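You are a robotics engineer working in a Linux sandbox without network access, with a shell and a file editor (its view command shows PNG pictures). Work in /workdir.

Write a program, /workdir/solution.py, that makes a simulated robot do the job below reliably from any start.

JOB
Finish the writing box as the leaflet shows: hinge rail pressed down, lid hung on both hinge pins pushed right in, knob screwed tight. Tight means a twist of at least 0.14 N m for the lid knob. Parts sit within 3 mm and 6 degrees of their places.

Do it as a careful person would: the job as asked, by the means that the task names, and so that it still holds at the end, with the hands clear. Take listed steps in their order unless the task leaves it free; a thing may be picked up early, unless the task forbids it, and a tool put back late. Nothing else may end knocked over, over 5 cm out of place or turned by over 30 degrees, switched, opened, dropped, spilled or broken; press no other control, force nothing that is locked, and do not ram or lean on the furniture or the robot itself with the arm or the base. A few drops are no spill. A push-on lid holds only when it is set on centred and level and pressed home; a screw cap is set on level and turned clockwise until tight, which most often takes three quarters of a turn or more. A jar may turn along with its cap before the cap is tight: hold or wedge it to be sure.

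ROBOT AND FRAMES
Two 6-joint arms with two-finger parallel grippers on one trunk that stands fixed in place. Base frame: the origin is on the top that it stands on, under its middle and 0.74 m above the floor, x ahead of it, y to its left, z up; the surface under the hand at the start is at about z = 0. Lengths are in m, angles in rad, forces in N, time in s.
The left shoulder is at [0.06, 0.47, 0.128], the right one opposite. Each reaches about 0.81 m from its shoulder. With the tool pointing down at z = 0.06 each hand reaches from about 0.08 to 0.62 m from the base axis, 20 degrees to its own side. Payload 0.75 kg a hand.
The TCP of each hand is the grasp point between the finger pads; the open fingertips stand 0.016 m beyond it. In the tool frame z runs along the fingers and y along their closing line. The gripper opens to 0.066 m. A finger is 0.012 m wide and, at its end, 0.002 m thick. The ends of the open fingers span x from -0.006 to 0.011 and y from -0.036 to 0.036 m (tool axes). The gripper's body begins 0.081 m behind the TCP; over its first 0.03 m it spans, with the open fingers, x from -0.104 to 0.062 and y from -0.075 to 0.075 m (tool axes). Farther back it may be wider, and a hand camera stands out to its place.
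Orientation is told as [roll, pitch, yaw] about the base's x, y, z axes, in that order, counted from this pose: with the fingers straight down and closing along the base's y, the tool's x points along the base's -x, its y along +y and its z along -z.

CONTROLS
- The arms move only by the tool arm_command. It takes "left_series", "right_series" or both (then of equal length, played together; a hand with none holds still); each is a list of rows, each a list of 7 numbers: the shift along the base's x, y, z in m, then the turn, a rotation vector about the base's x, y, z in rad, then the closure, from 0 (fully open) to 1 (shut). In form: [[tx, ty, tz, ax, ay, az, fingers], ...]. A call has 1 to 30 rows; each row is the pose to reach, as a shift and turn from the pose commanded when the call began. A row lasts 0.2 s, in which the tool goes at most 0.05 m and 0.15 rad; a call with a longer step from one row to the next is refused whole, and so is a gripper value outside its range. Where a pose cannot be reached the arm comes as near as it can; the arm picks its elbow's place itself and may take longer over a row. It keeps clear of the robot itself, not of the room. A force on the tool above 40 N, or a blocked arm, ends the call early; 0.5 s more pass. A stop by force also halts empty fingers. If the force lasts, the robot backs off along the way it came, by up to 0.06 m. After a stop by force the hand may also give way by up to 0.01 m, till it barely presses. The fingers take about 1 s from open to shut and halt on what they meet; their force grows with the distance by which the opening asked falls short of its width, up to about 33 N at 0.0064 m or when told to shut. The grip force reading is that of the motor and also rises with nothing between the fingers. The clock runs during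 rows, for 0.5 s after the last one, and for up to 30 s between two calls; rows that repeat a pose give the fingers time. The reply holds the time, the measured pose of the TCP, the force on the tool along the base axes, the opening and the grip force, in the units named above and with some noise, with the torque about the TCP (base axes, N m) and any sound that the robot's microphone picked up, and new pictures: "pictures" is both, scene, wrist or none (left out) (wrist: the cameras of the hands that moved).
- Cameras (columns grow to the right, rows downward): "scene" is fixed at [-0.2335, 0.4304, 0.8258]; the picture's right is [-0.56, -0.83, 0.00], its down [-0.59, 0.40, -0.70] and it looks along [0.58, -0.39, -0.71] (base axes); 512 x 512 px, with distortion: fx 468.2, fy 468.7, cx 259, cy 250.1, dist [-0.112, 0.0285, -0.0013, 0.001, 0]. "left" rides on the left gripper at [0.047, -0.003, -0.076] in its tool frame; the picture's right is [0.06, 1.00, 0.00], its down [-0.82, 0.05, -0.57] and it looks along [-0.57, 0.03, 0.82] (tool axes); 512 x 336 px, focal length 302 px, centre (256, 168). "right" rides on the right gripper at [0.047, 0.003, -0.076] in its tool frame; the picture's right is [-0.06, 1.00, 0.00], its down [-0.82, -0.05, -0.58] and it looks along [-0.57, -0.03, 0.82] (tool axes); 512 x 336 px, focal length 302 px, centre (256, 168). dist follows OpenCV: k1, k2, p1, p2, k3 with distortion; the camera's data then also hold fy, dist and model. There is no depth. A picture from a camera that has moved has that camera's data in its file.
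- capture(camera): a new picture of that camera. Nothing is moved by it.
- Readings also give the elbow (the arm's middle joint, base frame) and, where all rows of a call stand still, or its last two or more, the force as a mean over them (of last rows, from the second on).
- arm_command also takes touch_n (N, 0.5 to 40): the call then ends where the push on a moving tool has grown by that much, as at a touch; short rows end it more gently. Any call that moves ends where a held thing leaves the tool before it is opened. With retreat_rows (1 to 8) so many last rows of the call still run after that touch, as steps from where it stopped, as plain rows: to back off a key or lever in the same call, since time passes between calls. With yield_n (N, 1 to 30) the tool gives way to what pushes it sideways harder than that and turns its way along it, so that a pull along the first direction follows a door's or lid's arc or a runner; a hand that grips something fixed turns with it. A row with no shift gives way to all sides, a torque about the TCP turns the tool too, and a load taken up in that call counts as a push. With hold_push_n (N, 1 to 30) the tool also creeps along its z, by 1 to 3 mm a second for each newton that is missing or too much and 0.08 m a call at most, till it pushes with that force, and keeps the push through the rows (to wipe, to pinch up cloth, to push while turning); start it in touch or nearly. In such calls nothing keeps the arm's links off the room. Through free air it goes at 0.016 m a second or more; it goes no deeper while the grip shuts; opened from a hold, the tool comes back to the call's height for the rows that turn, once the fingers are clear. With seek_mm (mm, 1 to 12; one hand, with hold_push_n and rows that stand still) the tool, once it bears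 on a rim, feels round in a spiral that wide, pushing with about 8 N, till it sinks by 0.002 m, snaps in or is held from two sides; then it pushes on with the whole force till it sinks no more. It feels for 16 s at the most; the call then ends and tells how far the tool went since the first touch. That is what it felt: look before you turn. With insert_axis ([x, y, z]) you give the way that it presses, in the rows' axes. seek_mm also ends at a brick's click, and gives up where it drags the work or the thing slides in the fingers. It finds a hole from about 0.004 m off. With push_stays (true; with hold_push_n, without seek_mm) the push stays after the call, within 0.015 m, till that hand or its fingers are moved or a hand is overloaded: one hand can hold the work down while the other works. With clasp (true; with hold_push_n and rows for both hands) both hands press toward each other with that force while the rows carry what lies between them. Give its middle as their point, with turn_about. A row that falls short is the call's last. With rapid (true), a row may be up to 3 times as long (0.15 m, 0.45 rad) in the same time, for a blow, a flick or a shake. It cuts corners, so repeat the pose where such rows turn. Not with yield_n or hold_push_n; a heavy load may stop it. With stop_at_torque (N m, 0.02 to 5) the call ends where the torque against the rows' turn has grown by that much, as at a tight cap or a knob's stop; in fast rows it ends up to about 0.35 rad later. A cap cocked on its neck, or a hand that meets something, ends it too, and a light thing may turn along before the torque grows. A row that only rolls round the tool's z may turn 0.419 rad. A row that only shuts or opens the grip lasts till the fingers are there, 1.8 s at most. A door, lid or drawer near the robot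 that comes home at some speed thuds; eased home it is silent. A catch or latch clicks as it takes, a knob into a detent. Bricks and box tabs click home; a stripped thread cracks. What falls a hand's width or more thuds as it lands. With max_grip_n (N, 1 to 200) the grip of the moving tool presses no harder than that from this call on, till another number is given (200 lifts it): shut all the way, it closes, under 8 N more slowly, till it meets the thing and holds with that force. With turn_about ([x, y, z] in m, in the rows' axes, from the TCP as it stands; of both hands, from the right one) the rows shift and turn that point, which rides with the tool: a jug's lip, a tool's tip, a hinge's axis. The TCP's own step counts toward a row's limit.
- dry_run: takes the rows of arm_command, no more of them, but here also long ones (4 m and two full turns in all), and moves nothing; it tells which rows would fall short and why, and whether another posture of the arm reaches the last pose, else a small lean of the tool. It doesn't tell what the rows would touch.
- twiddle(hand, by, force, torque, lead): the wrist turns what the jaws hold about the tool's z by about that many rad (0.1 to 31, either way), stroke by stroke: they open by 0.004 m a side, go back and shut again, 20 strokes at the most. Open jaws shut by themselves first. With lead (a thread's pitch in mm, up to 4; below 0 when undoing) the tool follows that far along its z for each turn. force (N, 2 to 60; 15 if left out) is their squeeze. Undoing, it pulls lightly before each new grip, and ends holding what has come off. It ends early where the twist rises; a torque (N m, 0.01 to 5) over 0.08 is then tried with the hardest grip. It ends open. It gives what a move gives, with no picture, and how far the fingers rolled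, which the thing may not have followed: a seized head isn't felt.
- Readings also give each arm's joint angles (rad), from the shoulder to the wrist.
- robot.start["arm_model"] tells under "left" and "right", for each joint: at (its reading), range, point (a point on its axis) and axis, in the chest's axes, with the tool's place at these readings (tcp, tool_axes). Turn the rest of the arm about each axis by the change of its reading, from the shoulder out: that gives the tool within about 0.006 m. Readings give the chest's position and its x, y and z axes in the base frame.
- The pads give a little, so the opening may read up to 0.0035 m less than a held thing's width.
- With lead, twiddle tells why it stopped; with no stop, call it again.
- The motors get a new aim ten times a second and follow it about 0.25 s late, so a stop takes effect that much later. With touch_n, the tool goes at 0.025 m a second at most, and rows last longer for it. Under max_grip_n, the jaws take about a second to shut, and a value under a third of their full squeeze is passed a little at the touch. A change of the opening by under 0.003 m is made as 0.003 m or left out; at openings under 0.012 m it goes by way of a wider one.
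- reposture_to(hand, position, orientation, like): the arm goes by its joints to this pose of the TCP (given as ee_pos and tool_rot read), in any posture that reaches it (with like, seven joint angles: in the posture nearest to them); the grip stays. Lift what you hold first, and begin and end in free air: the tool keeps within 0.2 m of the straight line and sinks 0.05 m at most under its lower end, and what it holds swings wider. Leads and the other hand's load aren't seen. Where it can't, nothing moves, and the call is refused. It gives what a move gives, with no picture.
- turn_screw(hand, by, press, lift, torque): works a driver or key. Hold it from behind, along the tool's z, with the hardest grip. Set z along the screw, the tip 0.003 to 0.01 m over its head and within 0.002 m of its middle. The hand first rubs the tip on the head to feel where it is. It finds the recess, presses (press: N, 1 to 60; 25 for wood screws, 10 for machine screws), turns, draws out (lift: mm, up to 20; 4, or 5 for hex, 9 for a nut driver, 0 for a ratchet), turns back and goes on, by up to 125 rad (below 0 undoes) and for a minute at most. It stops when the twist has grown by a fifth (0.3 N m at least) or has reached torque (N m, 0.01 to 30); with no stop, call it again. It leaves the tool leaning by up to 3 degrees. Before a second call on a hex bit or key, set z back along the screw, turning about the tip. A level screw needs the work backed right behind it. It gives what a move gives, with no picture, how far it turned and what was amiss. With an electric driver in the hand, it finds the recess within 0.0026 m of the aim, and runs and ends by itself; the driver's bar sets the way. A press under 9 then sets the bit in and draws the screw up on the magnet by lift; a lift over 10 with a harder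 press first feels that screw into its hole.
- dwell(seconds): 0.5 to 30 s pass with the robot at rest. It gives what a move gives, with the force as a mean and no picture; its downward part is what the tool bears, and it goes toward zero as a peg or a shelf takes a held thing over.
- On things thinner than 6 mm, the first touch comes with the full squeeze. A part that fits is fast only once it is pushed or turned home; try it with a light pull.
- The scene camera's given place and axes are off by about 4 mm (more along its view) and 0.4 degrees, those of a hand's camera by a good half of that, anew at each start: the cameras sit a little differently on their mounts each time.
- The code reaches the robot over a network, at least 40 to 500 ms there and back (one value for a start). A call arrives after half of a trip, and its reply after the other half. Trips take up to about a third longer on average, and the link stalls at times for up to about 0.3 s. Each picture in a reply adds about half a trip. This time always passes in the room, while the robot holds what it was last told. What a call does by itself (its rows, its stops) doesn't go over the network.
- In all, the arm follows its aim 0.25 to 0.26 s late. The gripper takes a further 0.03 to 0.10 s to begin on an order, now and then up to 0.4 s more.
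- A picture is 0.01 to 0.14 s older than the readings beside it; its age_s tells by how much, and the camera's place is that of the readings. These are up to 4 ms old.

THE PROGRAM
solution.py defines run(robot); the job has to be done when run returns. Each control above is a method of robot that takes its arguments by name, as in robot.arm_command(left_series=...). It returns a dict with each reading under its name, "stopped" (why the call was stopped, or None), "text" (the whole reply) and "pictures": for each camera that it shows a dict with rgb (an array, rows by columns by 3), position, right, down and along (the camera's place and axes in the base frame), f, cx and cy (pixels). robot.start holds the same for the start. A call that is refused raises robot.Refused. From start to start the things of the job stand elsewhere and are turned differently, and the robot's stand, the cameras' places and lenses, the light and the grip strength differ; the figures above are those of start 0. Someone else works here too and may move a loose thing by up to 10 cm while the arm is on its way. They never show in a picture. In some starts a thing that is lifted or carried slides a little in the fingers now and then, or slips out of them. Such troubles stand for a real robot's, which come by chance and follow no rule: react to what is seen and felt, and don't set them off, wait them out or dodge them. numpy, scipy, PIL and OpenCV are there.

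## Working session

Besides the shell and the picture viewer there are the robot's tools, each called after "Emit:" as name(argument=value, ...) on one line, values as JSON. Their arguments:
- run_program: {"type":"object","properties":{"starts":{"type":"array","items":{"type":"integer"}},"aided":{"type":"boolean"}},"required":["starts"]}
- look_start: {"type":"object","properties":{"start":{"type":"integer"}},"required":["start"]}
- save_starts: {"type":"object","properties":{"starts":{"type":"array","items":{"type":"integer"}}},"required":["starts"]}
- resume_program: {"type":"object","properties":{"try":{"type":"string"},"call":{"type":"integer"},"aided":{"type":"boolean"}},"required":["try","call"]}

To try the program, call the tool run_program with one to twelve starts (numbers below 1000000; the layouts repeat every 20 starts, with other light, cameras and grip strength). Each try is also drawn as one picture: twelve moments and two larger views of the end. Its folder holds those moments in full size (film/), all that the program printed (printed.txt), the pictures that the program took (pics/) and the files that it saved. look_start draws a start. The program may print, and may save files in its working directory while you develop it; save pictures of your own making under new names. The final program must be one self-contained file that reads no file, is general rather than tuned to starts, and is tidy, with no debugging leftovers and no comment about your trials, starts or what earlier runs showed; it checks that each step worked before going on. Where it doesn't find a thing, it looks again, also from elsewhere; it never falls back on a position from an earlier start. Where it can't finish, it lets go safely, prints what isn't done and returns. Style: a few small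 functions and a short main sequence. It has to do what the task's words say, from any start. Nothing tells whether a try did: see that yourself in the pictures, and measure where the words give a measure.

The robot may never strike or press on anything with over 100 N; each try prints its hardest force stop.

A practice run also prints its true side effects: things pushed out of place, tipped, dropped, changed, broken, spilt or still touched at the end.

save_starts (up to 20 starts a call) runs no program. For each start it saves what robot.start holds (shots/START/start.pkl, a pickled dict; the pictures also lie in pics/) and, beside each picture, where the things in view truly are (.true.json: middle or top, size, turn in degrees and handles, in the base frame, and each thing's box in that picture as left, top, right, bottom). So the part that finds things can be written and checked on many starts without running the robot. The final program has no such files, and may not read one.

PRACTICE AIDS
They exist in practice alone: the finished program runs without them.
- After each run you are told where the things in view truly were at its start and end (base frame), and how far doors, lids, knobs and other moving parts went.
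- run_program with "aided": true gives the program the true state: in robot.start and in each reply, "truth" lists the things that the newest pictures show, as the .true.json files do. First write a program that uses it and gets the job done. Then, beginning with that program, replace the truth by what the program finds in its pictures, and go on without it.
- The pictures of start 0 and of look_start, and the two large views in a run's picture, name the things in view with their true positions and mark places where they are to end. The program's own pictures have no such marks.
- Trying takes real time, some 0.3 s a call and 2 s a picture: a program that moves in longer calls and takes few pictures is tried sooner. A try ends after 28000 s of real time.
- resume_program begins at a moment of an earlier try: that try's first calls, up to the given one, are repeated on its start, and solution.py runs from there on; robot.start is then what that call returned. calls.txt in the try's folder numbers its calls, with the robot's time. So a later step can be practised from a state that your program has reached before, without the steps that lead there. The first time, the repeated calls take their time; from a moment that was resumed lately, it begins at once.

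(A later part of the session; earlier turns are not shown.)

```bash
cd /workdir; cat src/50_cell.py src/60_search.py
```

```text
# ---------------------------------------------------------------- the workplace

HOLDERS = {"partition": shift(-65, 290, 18), "hinge rail": shift(66.2, -250, 27.2), "left pin": shift(30.4, 216.4, 33.3),
           "right pin": shift(90.2, 171.6, 33.3) @ spin("z", 180), "pen rest": shift(90, 302.3, 23)}


def share(tally, which):
    """How many edge points of a body, or in a view, were found, and what share of them that is."""
    found, sought = sum((count for key, count in tally.items() if which in key), np.zeros(2))
    return found, found / max(sought, 1)


class Cell:
    """The robot and all that is known of the things round it. A part without a parent frame has yet to be found."""

    def __init__(self, robot):
        self.robot = robot
        self.left, self.right = self.arms = [Arm(self, "left", 1), Arm(self, "right", -1)]
        self.scene = Frame("scene", None, camera_pose(robot.start["pictures"]["scene"]), cov=spread((3, 3, 6), 0.3))
        self.board = Frame("board", None, np.eye(4), bench_shape())
        self.box = Frame("box", self.board, np.eye(4), box_shape())
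        self.leaflet = Frame("leaflet", self.board, np.eye(4), leaflet_shape())
        self.parts = self.partition, self.rail, self.lid, *self.pins, self.knob, self.rest = make_parts()
        for part in self.parts:
            if part.name in HOLDERS:
                part.parent, part.pose = self.board, HOLDERS[part.name]
                part.cov = spread((1, 1, 0.5), (1, 1, 1))

    def call(self, control, **arguments):
        reply = self.reply = getattr(self.robot, control)(**arguments)
        for arm in self.arms:
            arm.read(reply)
        return reply

    def view(self, camera):
        return View(camera, self.robot.capture(camera=camera.name)["pictures"][camera.name])

    def things(self):
        return [self.board, self.box] + [part for part in self.parts if part.parent]

    def bodies(self):
        return self.things() + [frame for arm in self.arms for frame in (arm.hand, *arm.fingers)]

    def arm(self, sign):
        return self.left if sign > 0 else self.right

    def look(self, arms, parts=(), rounds=3):
        """Fits some hands, the box, which has play between its stops, and some parts to new pictures from those hands."""
        self.views = [self.view(arm.camera) for arm in arms]
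        priors = [(arm.hand.pose, arm.hand.cov) for arm in arms]
        for arm, view in zip(arms, self.views):
            if arm.hand.cov[0, 0] > 4:
                self.locate(arm.hand, view, [thing for thing in self.things() if thing not in parts])
        self.box.cov = spread((0.6, 0.6, 0.02), (0.01, 0.01, 0.3))
        tally = fit(self.views, self.bodies(), [arm.hand for arm in arms] + [self.box, *parts], self.things(), rounds)
        for arm, view, (placed, cov) in zip(arms, self.views, priors):
            if share(tally, view)[1] > 0.45:
                arm.rebias()
            else:
                arm.hand.pose, arm.hand.cov = placed, cov + spread(2, 0.5)
        return tally

    def locate(self, frame, view, things):
        """Fits a hand or camera to the things that its view shows, searching ever more widely."""
        placed, cov = frame.pose, frame.cov
        for wider in (1, 4, 9):
            frame.cov = wider * cov
            found, portion = share(fit([view], self.bodies(), [frame], things, seed=wider), view)
            if portion > 0.55 and found > 30 * wider ** 0.5:
                frame.cov = frame.cov + spread(0.7, 0.2)
                return
            frame.pose, frame.cov = placed, cov


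def room(cell, arm, placed, opening=WIDE, without=None):
    """How far a hand in some pose stays from all things but one; far below zero if it cannot get there."""
    if arm.solve(placed) is None:
        return -99
    pieces = [Frame("hand", None, placed, arm.hand.shape)]
    pieces += [Frame("finger", None, placed @ shift(y=k * opening / 2), finger.shape) for finger, k in zip(arm.fingers, SIDES)]
    return min(piece.gap(thing) for piece in pieces for thing in cell.things() + [cell.leaflet] if thing is not without)


def stand_by(cell, *arms):
    """Takes hands out of the way, each to where it overlooks its half of the board."""
    for arm in arms:
        placed = cell.board.pose @ hand_at((-100, 220 * arm.sign, 230), -25 * arm.sign, -10)
        if np.linalg.norm(between(arm.hand.pose, placed)) > 25:
            arm.travel(placed, within=15)


def outline(x, y, gap):
    """Points round a rectangle with these half sides, and the outward direction at each."""
    rows = [(along, y * k, 0, 0, k, 0) for along in np.arange(gap - x, x, gap) for k in SIDES]
    rows += [(x * k, along, 0, k, 0, 0) for along in np.arange(gap - y, y, gap) for k in SIDES]
    return np.split(np.array(rows, float), 2, axis=1)


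def find_board(cell, view):
    """Places the board where it stands out warm from the table and the box bright from the board; tells if that fits."""
    centres = np.array([(x, y, 0) for x in range(180, 480, 6) for y in range(-180, 180, 6)])
    (edge, outward), (rim, beyond) = outline(160, 360, 25), outline(54, 89, 10)
    pairs = [(edge - 12 * outward + (0, 0, 8), edge + 12 * outward + (0, 0, 8), (1, 0, -1)),
             (rim + (-45, 0, BOX_TOP), rim + 30 * beyond + (-45, 0, 40), (0.5, 0.5, 0))]
    best = []
    for yaw in range(-24, 25, 3):
        scores = 0
        for *points, weights in pairs:
            inner, outer = (np.log(view.sample(view.pixels(centres[:, None] + apply(spin("z", yaw), p))).clip(0) + 10) for p in points)
            scores = scores + np.clip((inner - outer) @ weights, -0.2, 0.6).sum(1)
        best.append((scores.max(), yaw, *centres[scores.argmax(), :2]))
    _, yaw, x, y = max(best)
    cell.board.pose, cell.board.cov = shift(x, y) @ spin("z", yaw), spread((10, 10, 0.01), (0.001, 0.001, 2))
    tally = fit([view], cell.bodies(), [cell.board], [cell.board, cell.box], rounds=4)
    return share(tally, cell.board)[1] + share(tally, cell.box)[1] > 1.0


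def calibrate_camera(arm):
    """Finds how the camera sits on the hand, from the outlines of the fingers at two openings."""
    views, fingers = [], []
    for opening in (WIDE, 40):
        arm.grip(opening)
        views.append(arm.cell.view(arm.camera))
        fingers.append([Frame("finger", arm.hand, finger.pose, finger.shape) for finger in arm.fingers])
    arm.grip(WIDE)
    for view, pair in zip(views, fingers):
        fit([view], arm.cell.things() + pair, [arm.camera], pair, rounds=4)


def survey(cell):
    """Finds the board, and how each camera sits on its hand and each hand stands to the board."""
    if not find_board(cell, View(cell.scene, cell.robot.start["pictures"]["scene"])):
        for arm in cell.arms:
            arm.travel(hand_at((330, 520 * arm.sign, 280)), within=15)
        if not find_board(cell, cell.view(cell.scene)):
            raise Trouble("the board is nowhere to be seen")
    stand_by(cell, *cell.arms)
    for arm in cell.arms:
        for _ in range(3):
            arm.forget()
            arm.hand.pose, arm.hand.cov = arm.reading, spread(10, 3.5)
            if share(cell.look([arm], rounds=4), cell.board)[1] > 0.6:
                break
            arm.go(shift(30, -20 * arm.sign, 10) @ arm.reading, within=10)
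        else:
            raise Trouble(f"the {arm.side} hand's camera does not make out the board")
        calibrate_camera(arm)
        arm.forget()
        arm.hand.cov = spread(3, 1)
        cell.look([arm])


# ---------------------------------------------------------------- finding a part that may be anywhere

class Relief:
    """The height of all that is known to stand on the table."""

    def __init__(self, cell):
        self.corner = cell.board.pose[:2, 3] - (300, 500)
        grid = np.stack(np.meshgrid(np.arange(0, 501, 3), np.arange(0, 1001, 3), indexing="ij"), -1) + self.corner
        eye = np.array([0, 0, 1e5])
        rays = unit(np.c_[grid.reshape(-1, 2), np.zeros(grid[..., 0].size)] - eye)
        heights = eye[2] + cast([thing for thing in cell.things() if cell.board in thing.chain()], eye, rays)[0] * rays[:, 2]
        self.heights = cv2.erode(heights.reshape(grid.shape[:2]).clip(0).astype(np.float32), np.ones((3, 3)))

    def under(self, points):
        cells = np.clip(np.round((points[..., :2] - self.corner) / 3).astype(int), 0, np.array(self.heights.shape) - 1)
        return self.heights[cells[..., 0], cells[..., 1]]


class Clues:
    """What a view shows that the known things do not explain: patches of a part's colour, and edges in eight directions."""

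    def __init__(self, cell, view, part):
        self.view = view
        grid = np.stack(np.meshgrid(*(np.arange(1, size, 3) for size in view.size)), -1)
        rays = view.rays(grid.reshape(-1, 2))
        distance, material, _ = cast(cell.things() + view.hands, view.eye(), rays)
        x, y, _ = apply(inv(cell.board.pose), view.eye() + rays * np.minimum(distance, 1e4)[:, None]).T
        open_ground = (x > -300) & (x < 175) & (np.abs(y) < 500) & (material < MATERIALS.index("finger"))
        self.distance, material = (cv2.resize(a.reshape(grid.shape[:2]).astype(np.float32), tuple(view.size), interpolation=cv2.INTER_NEAREST)
                                   for a in (np.where(open_ground, distance, 0), np.where(open_ground, material, UNKNOWN)))
        self.colour = self.stray_colour(material.astype(int), part.shape.solids[0].material)
        self.edges = self.stray_edges(Edges(view, cell.things(), cell.things(), gap=2))

    def stray_colour(self, material, wanted):
        """From 1, where a pixel has the wanted colour and should have another, to -1, where it has that other."""
        colour, palette = features(self.view.rgb), features(PALETTE)
        known = np.isin(material, [MATERIALS.index(name) for name in ("board", "wood")])
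        palette += np.median((colour - palette[material])[known], axis=0) if known.any() else 0
        misfit = np.linalg.norm(colour - palette[MATERIALS.index("finger")], axis=2)
        for k in np.unique(material[material != UNKNOWN]):
            if (material == k).sum() > 3000:
                palette[k] = np.median(colour[material == k], axis=0)
            near = cv2.dilate((material == k).astype(np.uint8), np.ones((5, 5))) > 0
            misfit[near] = np.minimum(misfit, np.linalg.norm(colour - palette[k], axis=2))[near]
        return np.clip((misfit - np.linalg.norm(colour - palette[wanted], axis=2)) / 0.3, -1, 1) * (material != UNKNOWN)

    def stray_edges(self, known):
        """For each direction of the normal, how much of an edge there is at each pixel, apart from the known edges."""
        logs = np.log(self.view.rgb.clip(0) + 14)
        down, across = np.gradient(logs, axis=(0, 1))
        maps = []
        for normal in np.c_[np.cos(np.arange(8) * np.pi / 8), np.sin(np.arange(8) * np.pi / 8)]:
            stroke = cv2.line(np.zeros((11, 11), np.float32), *(tuple(np.round(5 + 5 * k * normal[::-1] * (1, -1)).astype(int)) for k in SIDES), 1)
            slope, sideways = (np.linalg.norm(cv2.filter2D(across * a + down * b, -1, stroke / stroke.sum()), axis=2)
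                               for a, b in (normal, normal[::-1] * (1, -1)))
            explained = np.zeros(slope.shape, np.uint8)
            explained[tuple(known.pixels[np.abs(known.normal @ normal) > 0.85].round().astype(int).T[::-1])] = 1
            clutter = cv2.blur(slope, (13, 13)) + sideways + 0.02
            maps.append(slope ** 4 / (slope ** 4 + clutter ** 4) * (cv2.dilate(explained, np.ones((7, 7))) == 0))
        return np.array(maps, np.float32)

    def sharpen(self, reach):
        """Sets by how many pixels an edge may be missed."""
        self.near = np.array([cv2.blur(cv2.dilate(plane, np.ones((reach, reach))), (reach, reach)) for plane in self.edges])

    def project(self, poses, points):
        """Pixels of some points for many poses, as columns and rows, and whether they show."""
        relative = (inv(self.view.frame.world()) @ poses).astype(np.float32)
        local = points.astype(np.float32) @ relative[:, :3, :3].transpose(0, 2, 1) + relative[:, None, :3, 3]
        pixels = self.view.distort(local[..., :2] / np.maximum(local[..., 2:], 1)) * self.view.focal + self.view.centre
        cells = tuple(np.clip(pixels[..., k] + 0.5, 0, self.view.size[k] - 1).astype(int) for k in (1, 0))
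        return pixels, cells, self.view.inside(pixels) & (np.linalg.norm(local, axis=2) < self.distance[cells] + 5)

    def score(self, poses, shape, index, inner):
        """How well some edge points and inner points of a shape agree with the clues, for many poses."""
        points = shape.points[index]
        pixels, cells, shows = self.project(poses, points)
        along = self.project(poses, points + shape.steps[index])[0] - pixels
        direction = np.round(np.arctan2(along[..., 0], -along[..., 1]) * 8 / np.pi).astype(int) % 8
        eyes = ((self.view.eye() - poses[:, None, :3, 3]) @ poses[:, :3, :3])[:, 0]
        first, second = (eyes @ normal.T > (normal * points).sum(1) for normal in (shape.first[index], shape.second[index]))
        drawn = (first != second) + 0.5 * (first & second & shape.sharp[index])
        edges = ((self.near[(direction, *cells)] - 0.3) * drawn * shows).sum(1) / (drawn.sum(1) + 1)
        _, cells, shows = self.project(poses, inner)
        return edges + 0.4 * (self.colour[cells] * shows).mean(1)


def turns(vectors):
    poses = np.tile(np.eye(4), (len(vectors), 1, 1))
    poses[:, :3, :3] = Rotation.from_rotvec(vectors).as_matrix()
    return poses


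def scatter(cell, clues, part, count, rng):
    """Random poses in which a part might have come to lie where the clues allow, half of them tilted."""
    shape, relief = part.shape, Relief(cell)
    clue = max(clues, key=lambda clue: (clue.colour > 0.3).sum())
    odds = (cv2.blur(clue.colour, (5, 5)).clip(0) ** 2 + 0.05 * (np.abs(clue.colour) < 0.2) + 1e-9) * (clue.distance > 0) + 1e-12
    rows, columns = np.unravel_index(rng.choice(odds.size, count, p=(odds / odds.sum()).ravel()), odds.shape)
    rays, size = clue.view.rays(np.c_[columns, rows]), np.ptp(shape.corners, axis=0)
    places = clue.view.eye() + rays * (clue.distance[rows, columns] - rng.uniform(0, 30, count))[:, None]
    poses = (turns(rng.normal(0, (0.4, 0.4, 0), (count, 3)) * (rng.random((count, 1)) < 0.5)) @ turns(rng.uniform(-np.pi, np.pi, (count, 1)) * (0, 0, 1))
             @ np.array([spin(*rest) for rest in part.rests])[rng.integers(len(part.rests), size=count)] @ shift(*-shape.middle))
    poses[:, :3, 3] += places + rng.normal(0, size.max() / 10, (count, 3))
    probes = shape.probes[np.r_[ConvexHull(shape.probes).vertices[:40], rng.choice(len(shape.probes), 40)]]
    for chunk in np.array_split(poses, count // 4000):
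        points = probes @ chunk[:, :3, :3].transpose(0, 2, 1) + chunk[:, None, :3, 3]
        chunk[:, 2, 3] += (relief.under(points) - points[..., 2]).max(1)
    return poses


def recognise(cell, views, part, seed=0):
    """Sifts and nudges many poses of a part by the clues in some views, then fits the best; tells how good it is."""
    part.parent, shape, rng = None, part.shape, np.random.default_rng(seed)
    clues = [Clues(cell, view, part) for view in views]
    plain = np.flatnonzero([shape.solids[k].material == shape.solids[0].material for k in shape.solid])
    index = rng.choice(plain, 120)
    inner = 0.85 * shape.points[index[:40]] + 0.15 * shape.points[index[40:80]]

    def score(poses):
        return np.concatenate([np.mean([clue.score(chunk, shape, index, inner) for clue in clues], axis=0)
                               for chunk in np.array_split(poses, len(poses) // 2000 + 1)])

    poses = scatter(cell, clues, part, 60000, rng)
    for reach, keep, nudge in ((11, 400, 6), (11, 300, 5), (9, 200, 4), (7, 150, 3), (7, 100, 2), (5, 80, 1.5), (5, 60, 1), (3, 60, 0)):
        for clue in clues:
            clue.sharpen(reach)
        poses = poses[np.argsort(-score(poses))[:keep]]
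        steps = rng.normal(0, nudge, (keep * 40, 6)) * (rng.random((keep * 40, 6)) < 0.5)
        steps[::40] = 0
        nudges = turns(steps[:, 3:] * 1.5 / np.ptp(shape.corners, axis=0).max())
        nudges[:, :3, 3] = steps[:, :3]
        tries = np.repeat(poses @ shift(*shape.middle), 40, axis=0) @ nudges @ shift(*-shape.middle)
        poses = tries[40 * np.arange(keep) + score(tries).reshape(keep, 40).argmax(1)]
    part.parent, results = cell.board, []
    while len(poses) and len(results) < 8:
        part.pose, part.cov = inv(cell.board.pose) @ poses[0], spread(2, 3)
        found, portion = share(fit(views, cell.things(), [part], [part]), part)
        fits = min(part.gap(thing) for thing in cell.things() if thing is not part)
        results.append((portion * found / (found + 8), score(part.world()[None])[0], fits, part.pose, part.cov))
        poses = poses[np.abs((poses - poses[0]) @ np.c_[shape.corners, np.ones(len(shape.corners))].T).max((1, 2)) > 8]
    return results
```

```bash
cd /workdir; cat src/70_skills.py src/80_steps.py src/90_main.py
```

```text
# ---------------------------------------------------------------- taking, carrying and putting

SLACK = 17  # by how much more than a part's width the fingers open


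def sight(cell, arms, part, doubt):
    """Fits a part, taken to be where it was with some more doubt, to new pictures; it is lost if they do not show it."""
    part.cov = doubt
    found, portion = share(cell.look(arms, [part]), part)
    if found < 5 or portion < 0.3:
        if part.parent not in [arm.hand for arm in arms]:
            part.parent = None
        raise Trouble(f"the {part.name} is not where it was")


def misplacement(cell, part, goal):
    """How far a part's marks are from where they are at a goal, along the box's axes."""
    return apply(inv(cell.box.world()) @ part.world(), part.marks) - apply(goal, part.marks)


def inward(part):
    """The direction in which a part goes home."""
    return unit(np.subtract(part.way[-1], part.way[-2]))


def engaged(cell, part):
    """Whether a part is on its way in."""
    way = np.linspace(part.way[0], (0, 0, 0), 30)
    return np.linalg.norm(misplacement(cell, part, part.seat) - way[:, None], axis=2).max(1).min() < 5


def holds(arm, part):
    return abs(arm.opening - (part.width - 1)) < 2


def choose_grasp(cell, arm, part, goal, grasps):
    """The best grasp that is clear of other things both where a part lies and at its goal, or None."""
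    options = []
    for rank, grasp in enumerate(grasps):
        for twin in (spin("z", twin) for twin in part.twins):
            joints = arm.solve(part.world() @ twin @ grasp)
            if joints is not None:
                options.append((0.25 * rank + 0.3 * abs(joints[3]) + 0.15 * abs(joints[5]), twin, grasp))
    best = (-2.0, None, None)
    for _, twin, grasp in sorted(options, key=lambda option: option[0])[:60]:
        ends = cell.box.world() @ goal @ grasp, part.world() @ twin @ grasp
        there, here = (min(room(cell, arm, shift(z=z) @ end, part.width + slack, part)
                           for z, slack in ((0, 0), (0, SLACK), (15, SLACK), (40, SLACK))) for end in ends)
        if there > -1.5 and min(here, 4) > best[0] + 1:
            best = (here, twin, grasp)
            if here > 3:
                break
    if best[1] is not None:
        part.pose = part.pose @ best[1]
    return best[2]


def take(cell, arm, part, grasp):
    """Grips a part, looking at it twice on the way down."""
    arm.travel(shift(z=55) @ part.world() @ grasp)
    sight(cell, [arm], part, 2 * part.cov + spread((3, 3, 0.5), (0.3, 0.3, 2), part.world()))
    arm.grip(part.width + SLACK)
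    arm.go(shift(z=22) @ part.world() @ grasp)
    sight(cell, [arm], part, part.cov + spread((1.5, 1.5, 0.3), (0.2, 0.2, 1), part.world()))
    arm.go(part.world() @ grasp, within=1.2, pace=12)
    arm.grip(0)
    if not holds(arm, part):
        part.parent = None
        raise Trouble(f"the fingers missed the {part.name}")
    part.attach(arm.hand)
    arm.taken = arm.hand.pose


def carry(cell, arm, part, goal):
    """Lifts a held part over all that stands on the board and brings it above a goal."""
    target = cell.box.world() @ goal @ inv(part.pose)
    top = max(apply(thing.world(), thing.shape.corners)[:, 2].max() for thing in cell.things() if thing is not part)
    hangs = max(placed[2, 3] - apply(placed @ part.pose, part.shape.corners)[:, 2].min() for placed in (arm.hand.pose, target))
    level = max(top + 14 + max(hangs, 18), target[2, 3])
    arm.glide(shift(z=min(30, max(level - arm.hand.pose[2, 3], 1))) @ arm.hand.pose, pace=10)
    arm.travel(shift(z=level - target[2, 3]) @ target, level)


def watch(cell, arm, post, work):
    """Brings a hand to a post in the box's frame, or as far behind it as the other hand needs for its work there."""
    others = cell.arm(-arm.sign).hand, Frame("hand", cell.box, work, arm.hand.shape)
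    for back in range(0, 121, 15):
        placed = cell.box.world() @ post @ shift(0.57 * back, 0, -0.82 * back)
        if min(Frame("hand", None, placed, arm.hand.shape).gap(other) for other in others) > 20:
            break
    if np.linalg.norm(between(arm.hand.pose, placed)) > 15:
        arm.travel(placed, within=8)


def align(cell, arm, part, goal, tolerance, direction):
    """Brings a held part to a goal in the box's frame, exactly across a direction, as both hands' cameras see it."""
    for _ in range(4):
        arm.go(cell.box.world() @ goal @ inv(part.pose), within=tolerance, pace=15, points=apply(part.pose, part.marks))
        sight(cell, cell.arms, part, spread(1.2, 1.2))
        error = misplacement(cell, part, goal)
        if np.linalg.norm(np.cross(error, direction), axis=1).max() < 1.3 * tolerance and np.abs(error @ direction).max() < 2:
            break


def offer(cell, arm, part, goal, entry, grasps, post):
    """Fetches a part and holds it above the entry to a goal, with the other hand watching."""
    if part.parent is not arm.hand:
        if part.parent is None:
            search(cell, part)
        stand_by(cell, cell.arm(-arm.sign))
        grasp = choose_grasp(cell, arm, part, goal, grasps)
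        if grasp is None:
            part.parent = None
            raise Trouble(f"the {part.name} lies so that it cannot be taken")
        take(cell, arm, part, grasp)
    if not engaged(cell, part):
        stand_by(cell, cell.arm(-arm.sign))
        carry(cell, arm, part, entry)
    watch(cell, cell.arm(-arm.sign), post, goal @ inv(part.pose))
    sight(cell, cell.arms, part, spread(2.5, 2.5))


def feed(cell, arm, part):
    """Leads a held part along its way in short steps, until it lags; tells how far it still has to go."""
    direction = inward(part)
    for step in part.way[1:]:
        goal = shift(*step) @ part.seat
        arm.glide(cell.box.world() @ goal @ inv(part.pose), pace=3, free=False)
        if -(misplacement(cell, part, goal) @ direction).mean() > 4.5 + 2 * abs(direction[2]):
            break
    sight(cell, cell.arms, part, spread(1.5, 1.2))
    return -(misplacement(cell, part, part.seat) @ direction).min()


def insert(cell, part, depth):
    """Fetches a part and leads it in until it is within some depth of its seat, aiming anew when it catches."""
    arm, entry = cell.arm(part.side), shift(*part.way[0]) @ part.seat
    offer(cell, arm, part, part.seat, entry, part.grasps, part.post)
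    for _ in range(5):
        align(cell, arm, part, entry, part.tolerance, inward(part))
        if feed(cell, arm, part) < depth and engaged(cell, part):
            return arm
        arm.relax()
        arm.glide(cell.box.world() @ entry @ inv(part.pose), pace=8, free=False)
    raise Trouble(f"the {part.name} does not go in")


def release(cell, arm, part, away=(0, 0, 45)):
    """Lets a part go and draws back from it."""
    arm.relax()
    arm.grip(part.width + SLACK)
    part.attach(cell.box)
    arm.go(shift(*away) @ arm.hand.pose, pace=15, within=5)
    arm.grip(WIDE)


def confirm(cell, part, limits):
    """Looks whether a part sits within some limits, along the box's axes, of its seat."""
    sight(cell, cell.arms, part, spread(1.5, 1.5))
    if (np.abs(misplacement(cell, part, part.seat)) > limits).any():
        raise Trouble(f"the {part.name} does not sit right")


def recover(cell):
    """After trouble, stops all leaning and lifts the hands that hold nothing."""
    for arm in cell.arms:
        arm.relax()
        for part in cell.parts:
            if part.parent is arm.hand:
                arm.grip(0)
                if not holds(arm, part):
                    part.parent = None
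        if not any(part.parent is arm.hand for part in cell.parts) and arm.closure > 0:
            arm.grip(min(arm.opening + SLACK, WIDE))
            arm.go(shift(z=max(130 - arm.hand.pose[2, 3], 5)) @ arm.hand.pose, pace=15, within=10)
            arm.grip(WIDE)


# ---------------------------------------------------------------- the steps of the leaflet

def press(arm, force):
    """Presses down on what a hand holds; tells whether it snapped home."""
    if arm.push((0, 0, -force)):
        raise Trouble("pressing was stopped")
    return "snap" in arm.cell.reply["text"]


def fit_partition(cell, part):
    arm = insert(cell, part, 25)
    press(arm, 15)
    confirm(cell, part, (3.5, 3.5, 4))
    release(cell, arm, part)
    confirm(cell, part, (2.5, 2, 1.5))


def fit_rail(cell, part):
    arm = insert(cell, part, 5.5)
    if not any(press(arm, force) for force in (12, 20, 27, 33, 38)):
        confirm(cell, part, (2, 2, 0.8))
    release(cell, arm, part)
    confirm(cell, part, (1.5, 1.5, 1))
    part.pose = part.seat


def fit_lid(cell, part):
    arm = insert(cell, part, 2.5)
    for _ in range(3):
        error = misplacement(cell, part, part.seat)
        if np.abs(error[:, 0]).max() < 0.7:
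            break
        arm.glide(cell.box.world() @ shift(-0.5 * error[:, 0].mean(), 0, -1) @ part.seat @ inv(part.pose), pace=3, free=False)
        sight(cell, cell.arms, part, spread(0.7, 0.7))
    release(cell, arm, part)
    confirm(cell, part, (1.4, 1.8, 1.2))


def pass_pin(cell, pin):
    """The hand that reaches a pin lays it in the groove between lid and rail, for the other to take."""
    arm = cell.arm(-pin.side)
    goal = HINGE @ spin("z", 90 - 90 * pin.side) @ shift(0, 12, PLATE + 4.9) @ spin("x", 3.3)
    grasps = [spin("x", -3.3) @ tips_at((0, 9, -4.4), 90, lean) for lean in (12, 0, -12, 22)]
    offer(cell, arm, pin, goal, goal, grasps, eye_at((-22, 0, 80), 55 * arm.sign, 25, 290))
    align(cell, arm, pin, shift(z=4) @ goal, 0.8, (0, 0, -1))
    arm.glide(cell.box.world() @ shift(z=-1.5) @ goal @ inv(pin.pose), pace=3, free=False)
    release(cell, arm, pin)
    sight(cell, cell.arms, pin, spread(2, 3))


def drive_pin(cell, pin, lag):
    """Pushes a pin home by its head with the shut fingers, until they lag so far behind."""
    arm = cell.arm(pin.side)
    nose = np.array([-5.5, 0, 5.3])
    out = misplacement(cell, pin, pin.seat)[0, 1] * pin.side

    def pusher(gap):
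        return cell.box.world() @ pin.seat @ hand_at((0, 14.6 + gap, 0), -90, 22) @ shift(*-nose)

    arm.travel(shift(z=25) @ pusher(out + 15), level=110)
    sight(cell, [arm], pin, spread((0.3, 2, 0.3), 0.5))
    arm.grip(0)
    arm.go(pusher(out + 6), within=0.8, pace=12, points=[nose])
    for gap in np.linspace(out, -lag, int((out + lag) / 2.5) + 2):
        arm.glide(pusher(gap), pace=3, free=False)
        if (apply(arm.hand.pose, nose) - apply(pusher(gap), nose))[1] * pin.side > lag:
            break
    arm.go(pusher(out + 15), shift(z=25) @ pusher(out + 15), pace=12, within=5)
    arm.grip(WIDE)


def seat_pin(cell, pin):
    """Pushes a pin that is part of the way in until it is seen to be right in."""
    for lag in (4, 5, 6, 7, None):
        sight(cell, cell.arms, pin, spread((0.3, 3, 0.3), 0.5))
        if misplacement(cell, pin, pin.seat)[0, 1] * pin.side < 1:
            return
        if lag:
            drive_pin(cell, pin, lag)
    raise Trouble(f"the {pin.name} does not go right in")


def fit_pin(cell, pin):
    arm = cell.arm(pin.side)
    if pin.parent is None:
        search(cell, pin)
    if pin.parent is not arm.hand and (pin.parent is cell.arm(-pin.side).hand or choose_grasp(cell, arm, pin, pin.seat, pin.grasps) is None):
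        pass_pin(cell, pin)
    insert(cell, pin, 36)
    release(cell, arm, pin, (0, 20 * pin.side, 30))
    seat_pin(cell, pin)


def screw(cell, knob):
    """Turns the knob down its stud until the twist stops it, with the hand that has the shorter way."""
    arm = min(cell.arms, key=lambda arm: np.linalg.norm(arm.pivots[0] - knob.world()[:3, 3]))
    stand_by(cell, cell.arm(-arm.sign))

    def over(height):
        return hand_at(apply(knob.world(), (0, 0, 22)) + (0, 0, height), -70 * arm.sign)

    for _ in range(6):
        arm.travel(over(22), level=110)
        sight(cell, [arm], knob, spread((0.7, 0.7, 2), 0.5))
        arm.grip(knob.width + SLACK)
        arm.go(over(0), within=0.8, pace=8)
        tight = arm.twiddle(by=31, force=15, torque=0.22, lead=0.7)
        arm.grip(knob.width + SLACK)
        if tight:
            break
    else:
        raise Trouble("the knob does not come tight")
    arm.go(shift(z=25) @ arm.hand.pose, pace=15, within=5)
    arm.travel(over(25))
    arm.grip(WIDE)
    watch(cell, cell.arm(-arm.sign), eye_at((-71, 0, 85), 70 * arm.sign, 20, 270), inv(cell.box.world()) @ over(0))


def fit_knob(cell, knob):
    if knob.parent is not cell.box or not engaged(cell, knob):
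        release(cell, insert(cell, knob, 6.5), knob, (0, 0, 22))
    screw(cell, knob)
    confirm(cell, knob, (2, 2, 1.2))


def fit_rest(cell, part):
    arm = insert(cell, part, 5.3)
    press(arm, 15)
    confirm(cell, part, (2, 2, 2))
    release(cell, arm, part)
    confirm(cell, part, (1.5, 1.5, 1.2))


def check_pin(cell, pin):
    """Later work may have let a pin creep out."""
    arm = cell.arm(pin.side)
    stand_by(cell, cell.arm(-pin.side))
    arm.travel(cell.box.world() @ pin.seat @ hand_at((0, 35, 35), -90, 22))
    watch(cell, cell.arm(-pin.side), pin.post, pin.seat @ pin.grasps[0])
    seat_pin(cell, pin)


# ---------------------------------------------------------------- the job

def persist(cell, step, part, tries=6):
    """Does a step, beginning it anew from how things then lie whenever it runs into trouble."""
    for _ in range(tries - 1):
        try:
            return step(cell, part)
        except Trouble:
            recover(cell)
    step(cell, part)


def clear_away(cell):
    """Sets down whatever is still held and takes both hands away."""
    recover(cell)
    for part in cell.parts:
        for arm in cell.arms:
            if part.parent is arm.hand:
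                if not engaged(cell, part):
                    arm.travel(shift(z=40) @ arm.taken)
                    arm.go(shift(z=1) @ arm.taken, pace=10)
                release(cell, arm, part)
    stand_by(cell, *cell.arms)


def run(robot):
    cell = Cell(robot)
    steps = [(fit_partition, cell.partition), (fit_rail, cell.rail), (fit_lid, cell.lid), *((fit_pin, pin) for pin in cell.pins),
             (fit_knob, cell.knob), (fit_rest, cell.rest), *((check_pin, pin) for pin in cell.pins)]
    try:
        survey(cell)
        search(cell, cell.lid)
        search(cell, cell.knob)
        while steps:
            persist(cell, *steps[0])
            steps.pop(0)
    except (Trouble, robot.Refused) as trouble:
        print(f"Stopped because {trouble}. Not done:", ", ".join(dict.fromkeys(part.name for _, part in steps)))
    try:
        clear_away(cell)
    except (Trouble, robot.Refused) as trouble:
        print(f"The hands could not be taken away because {trouble}.")
```

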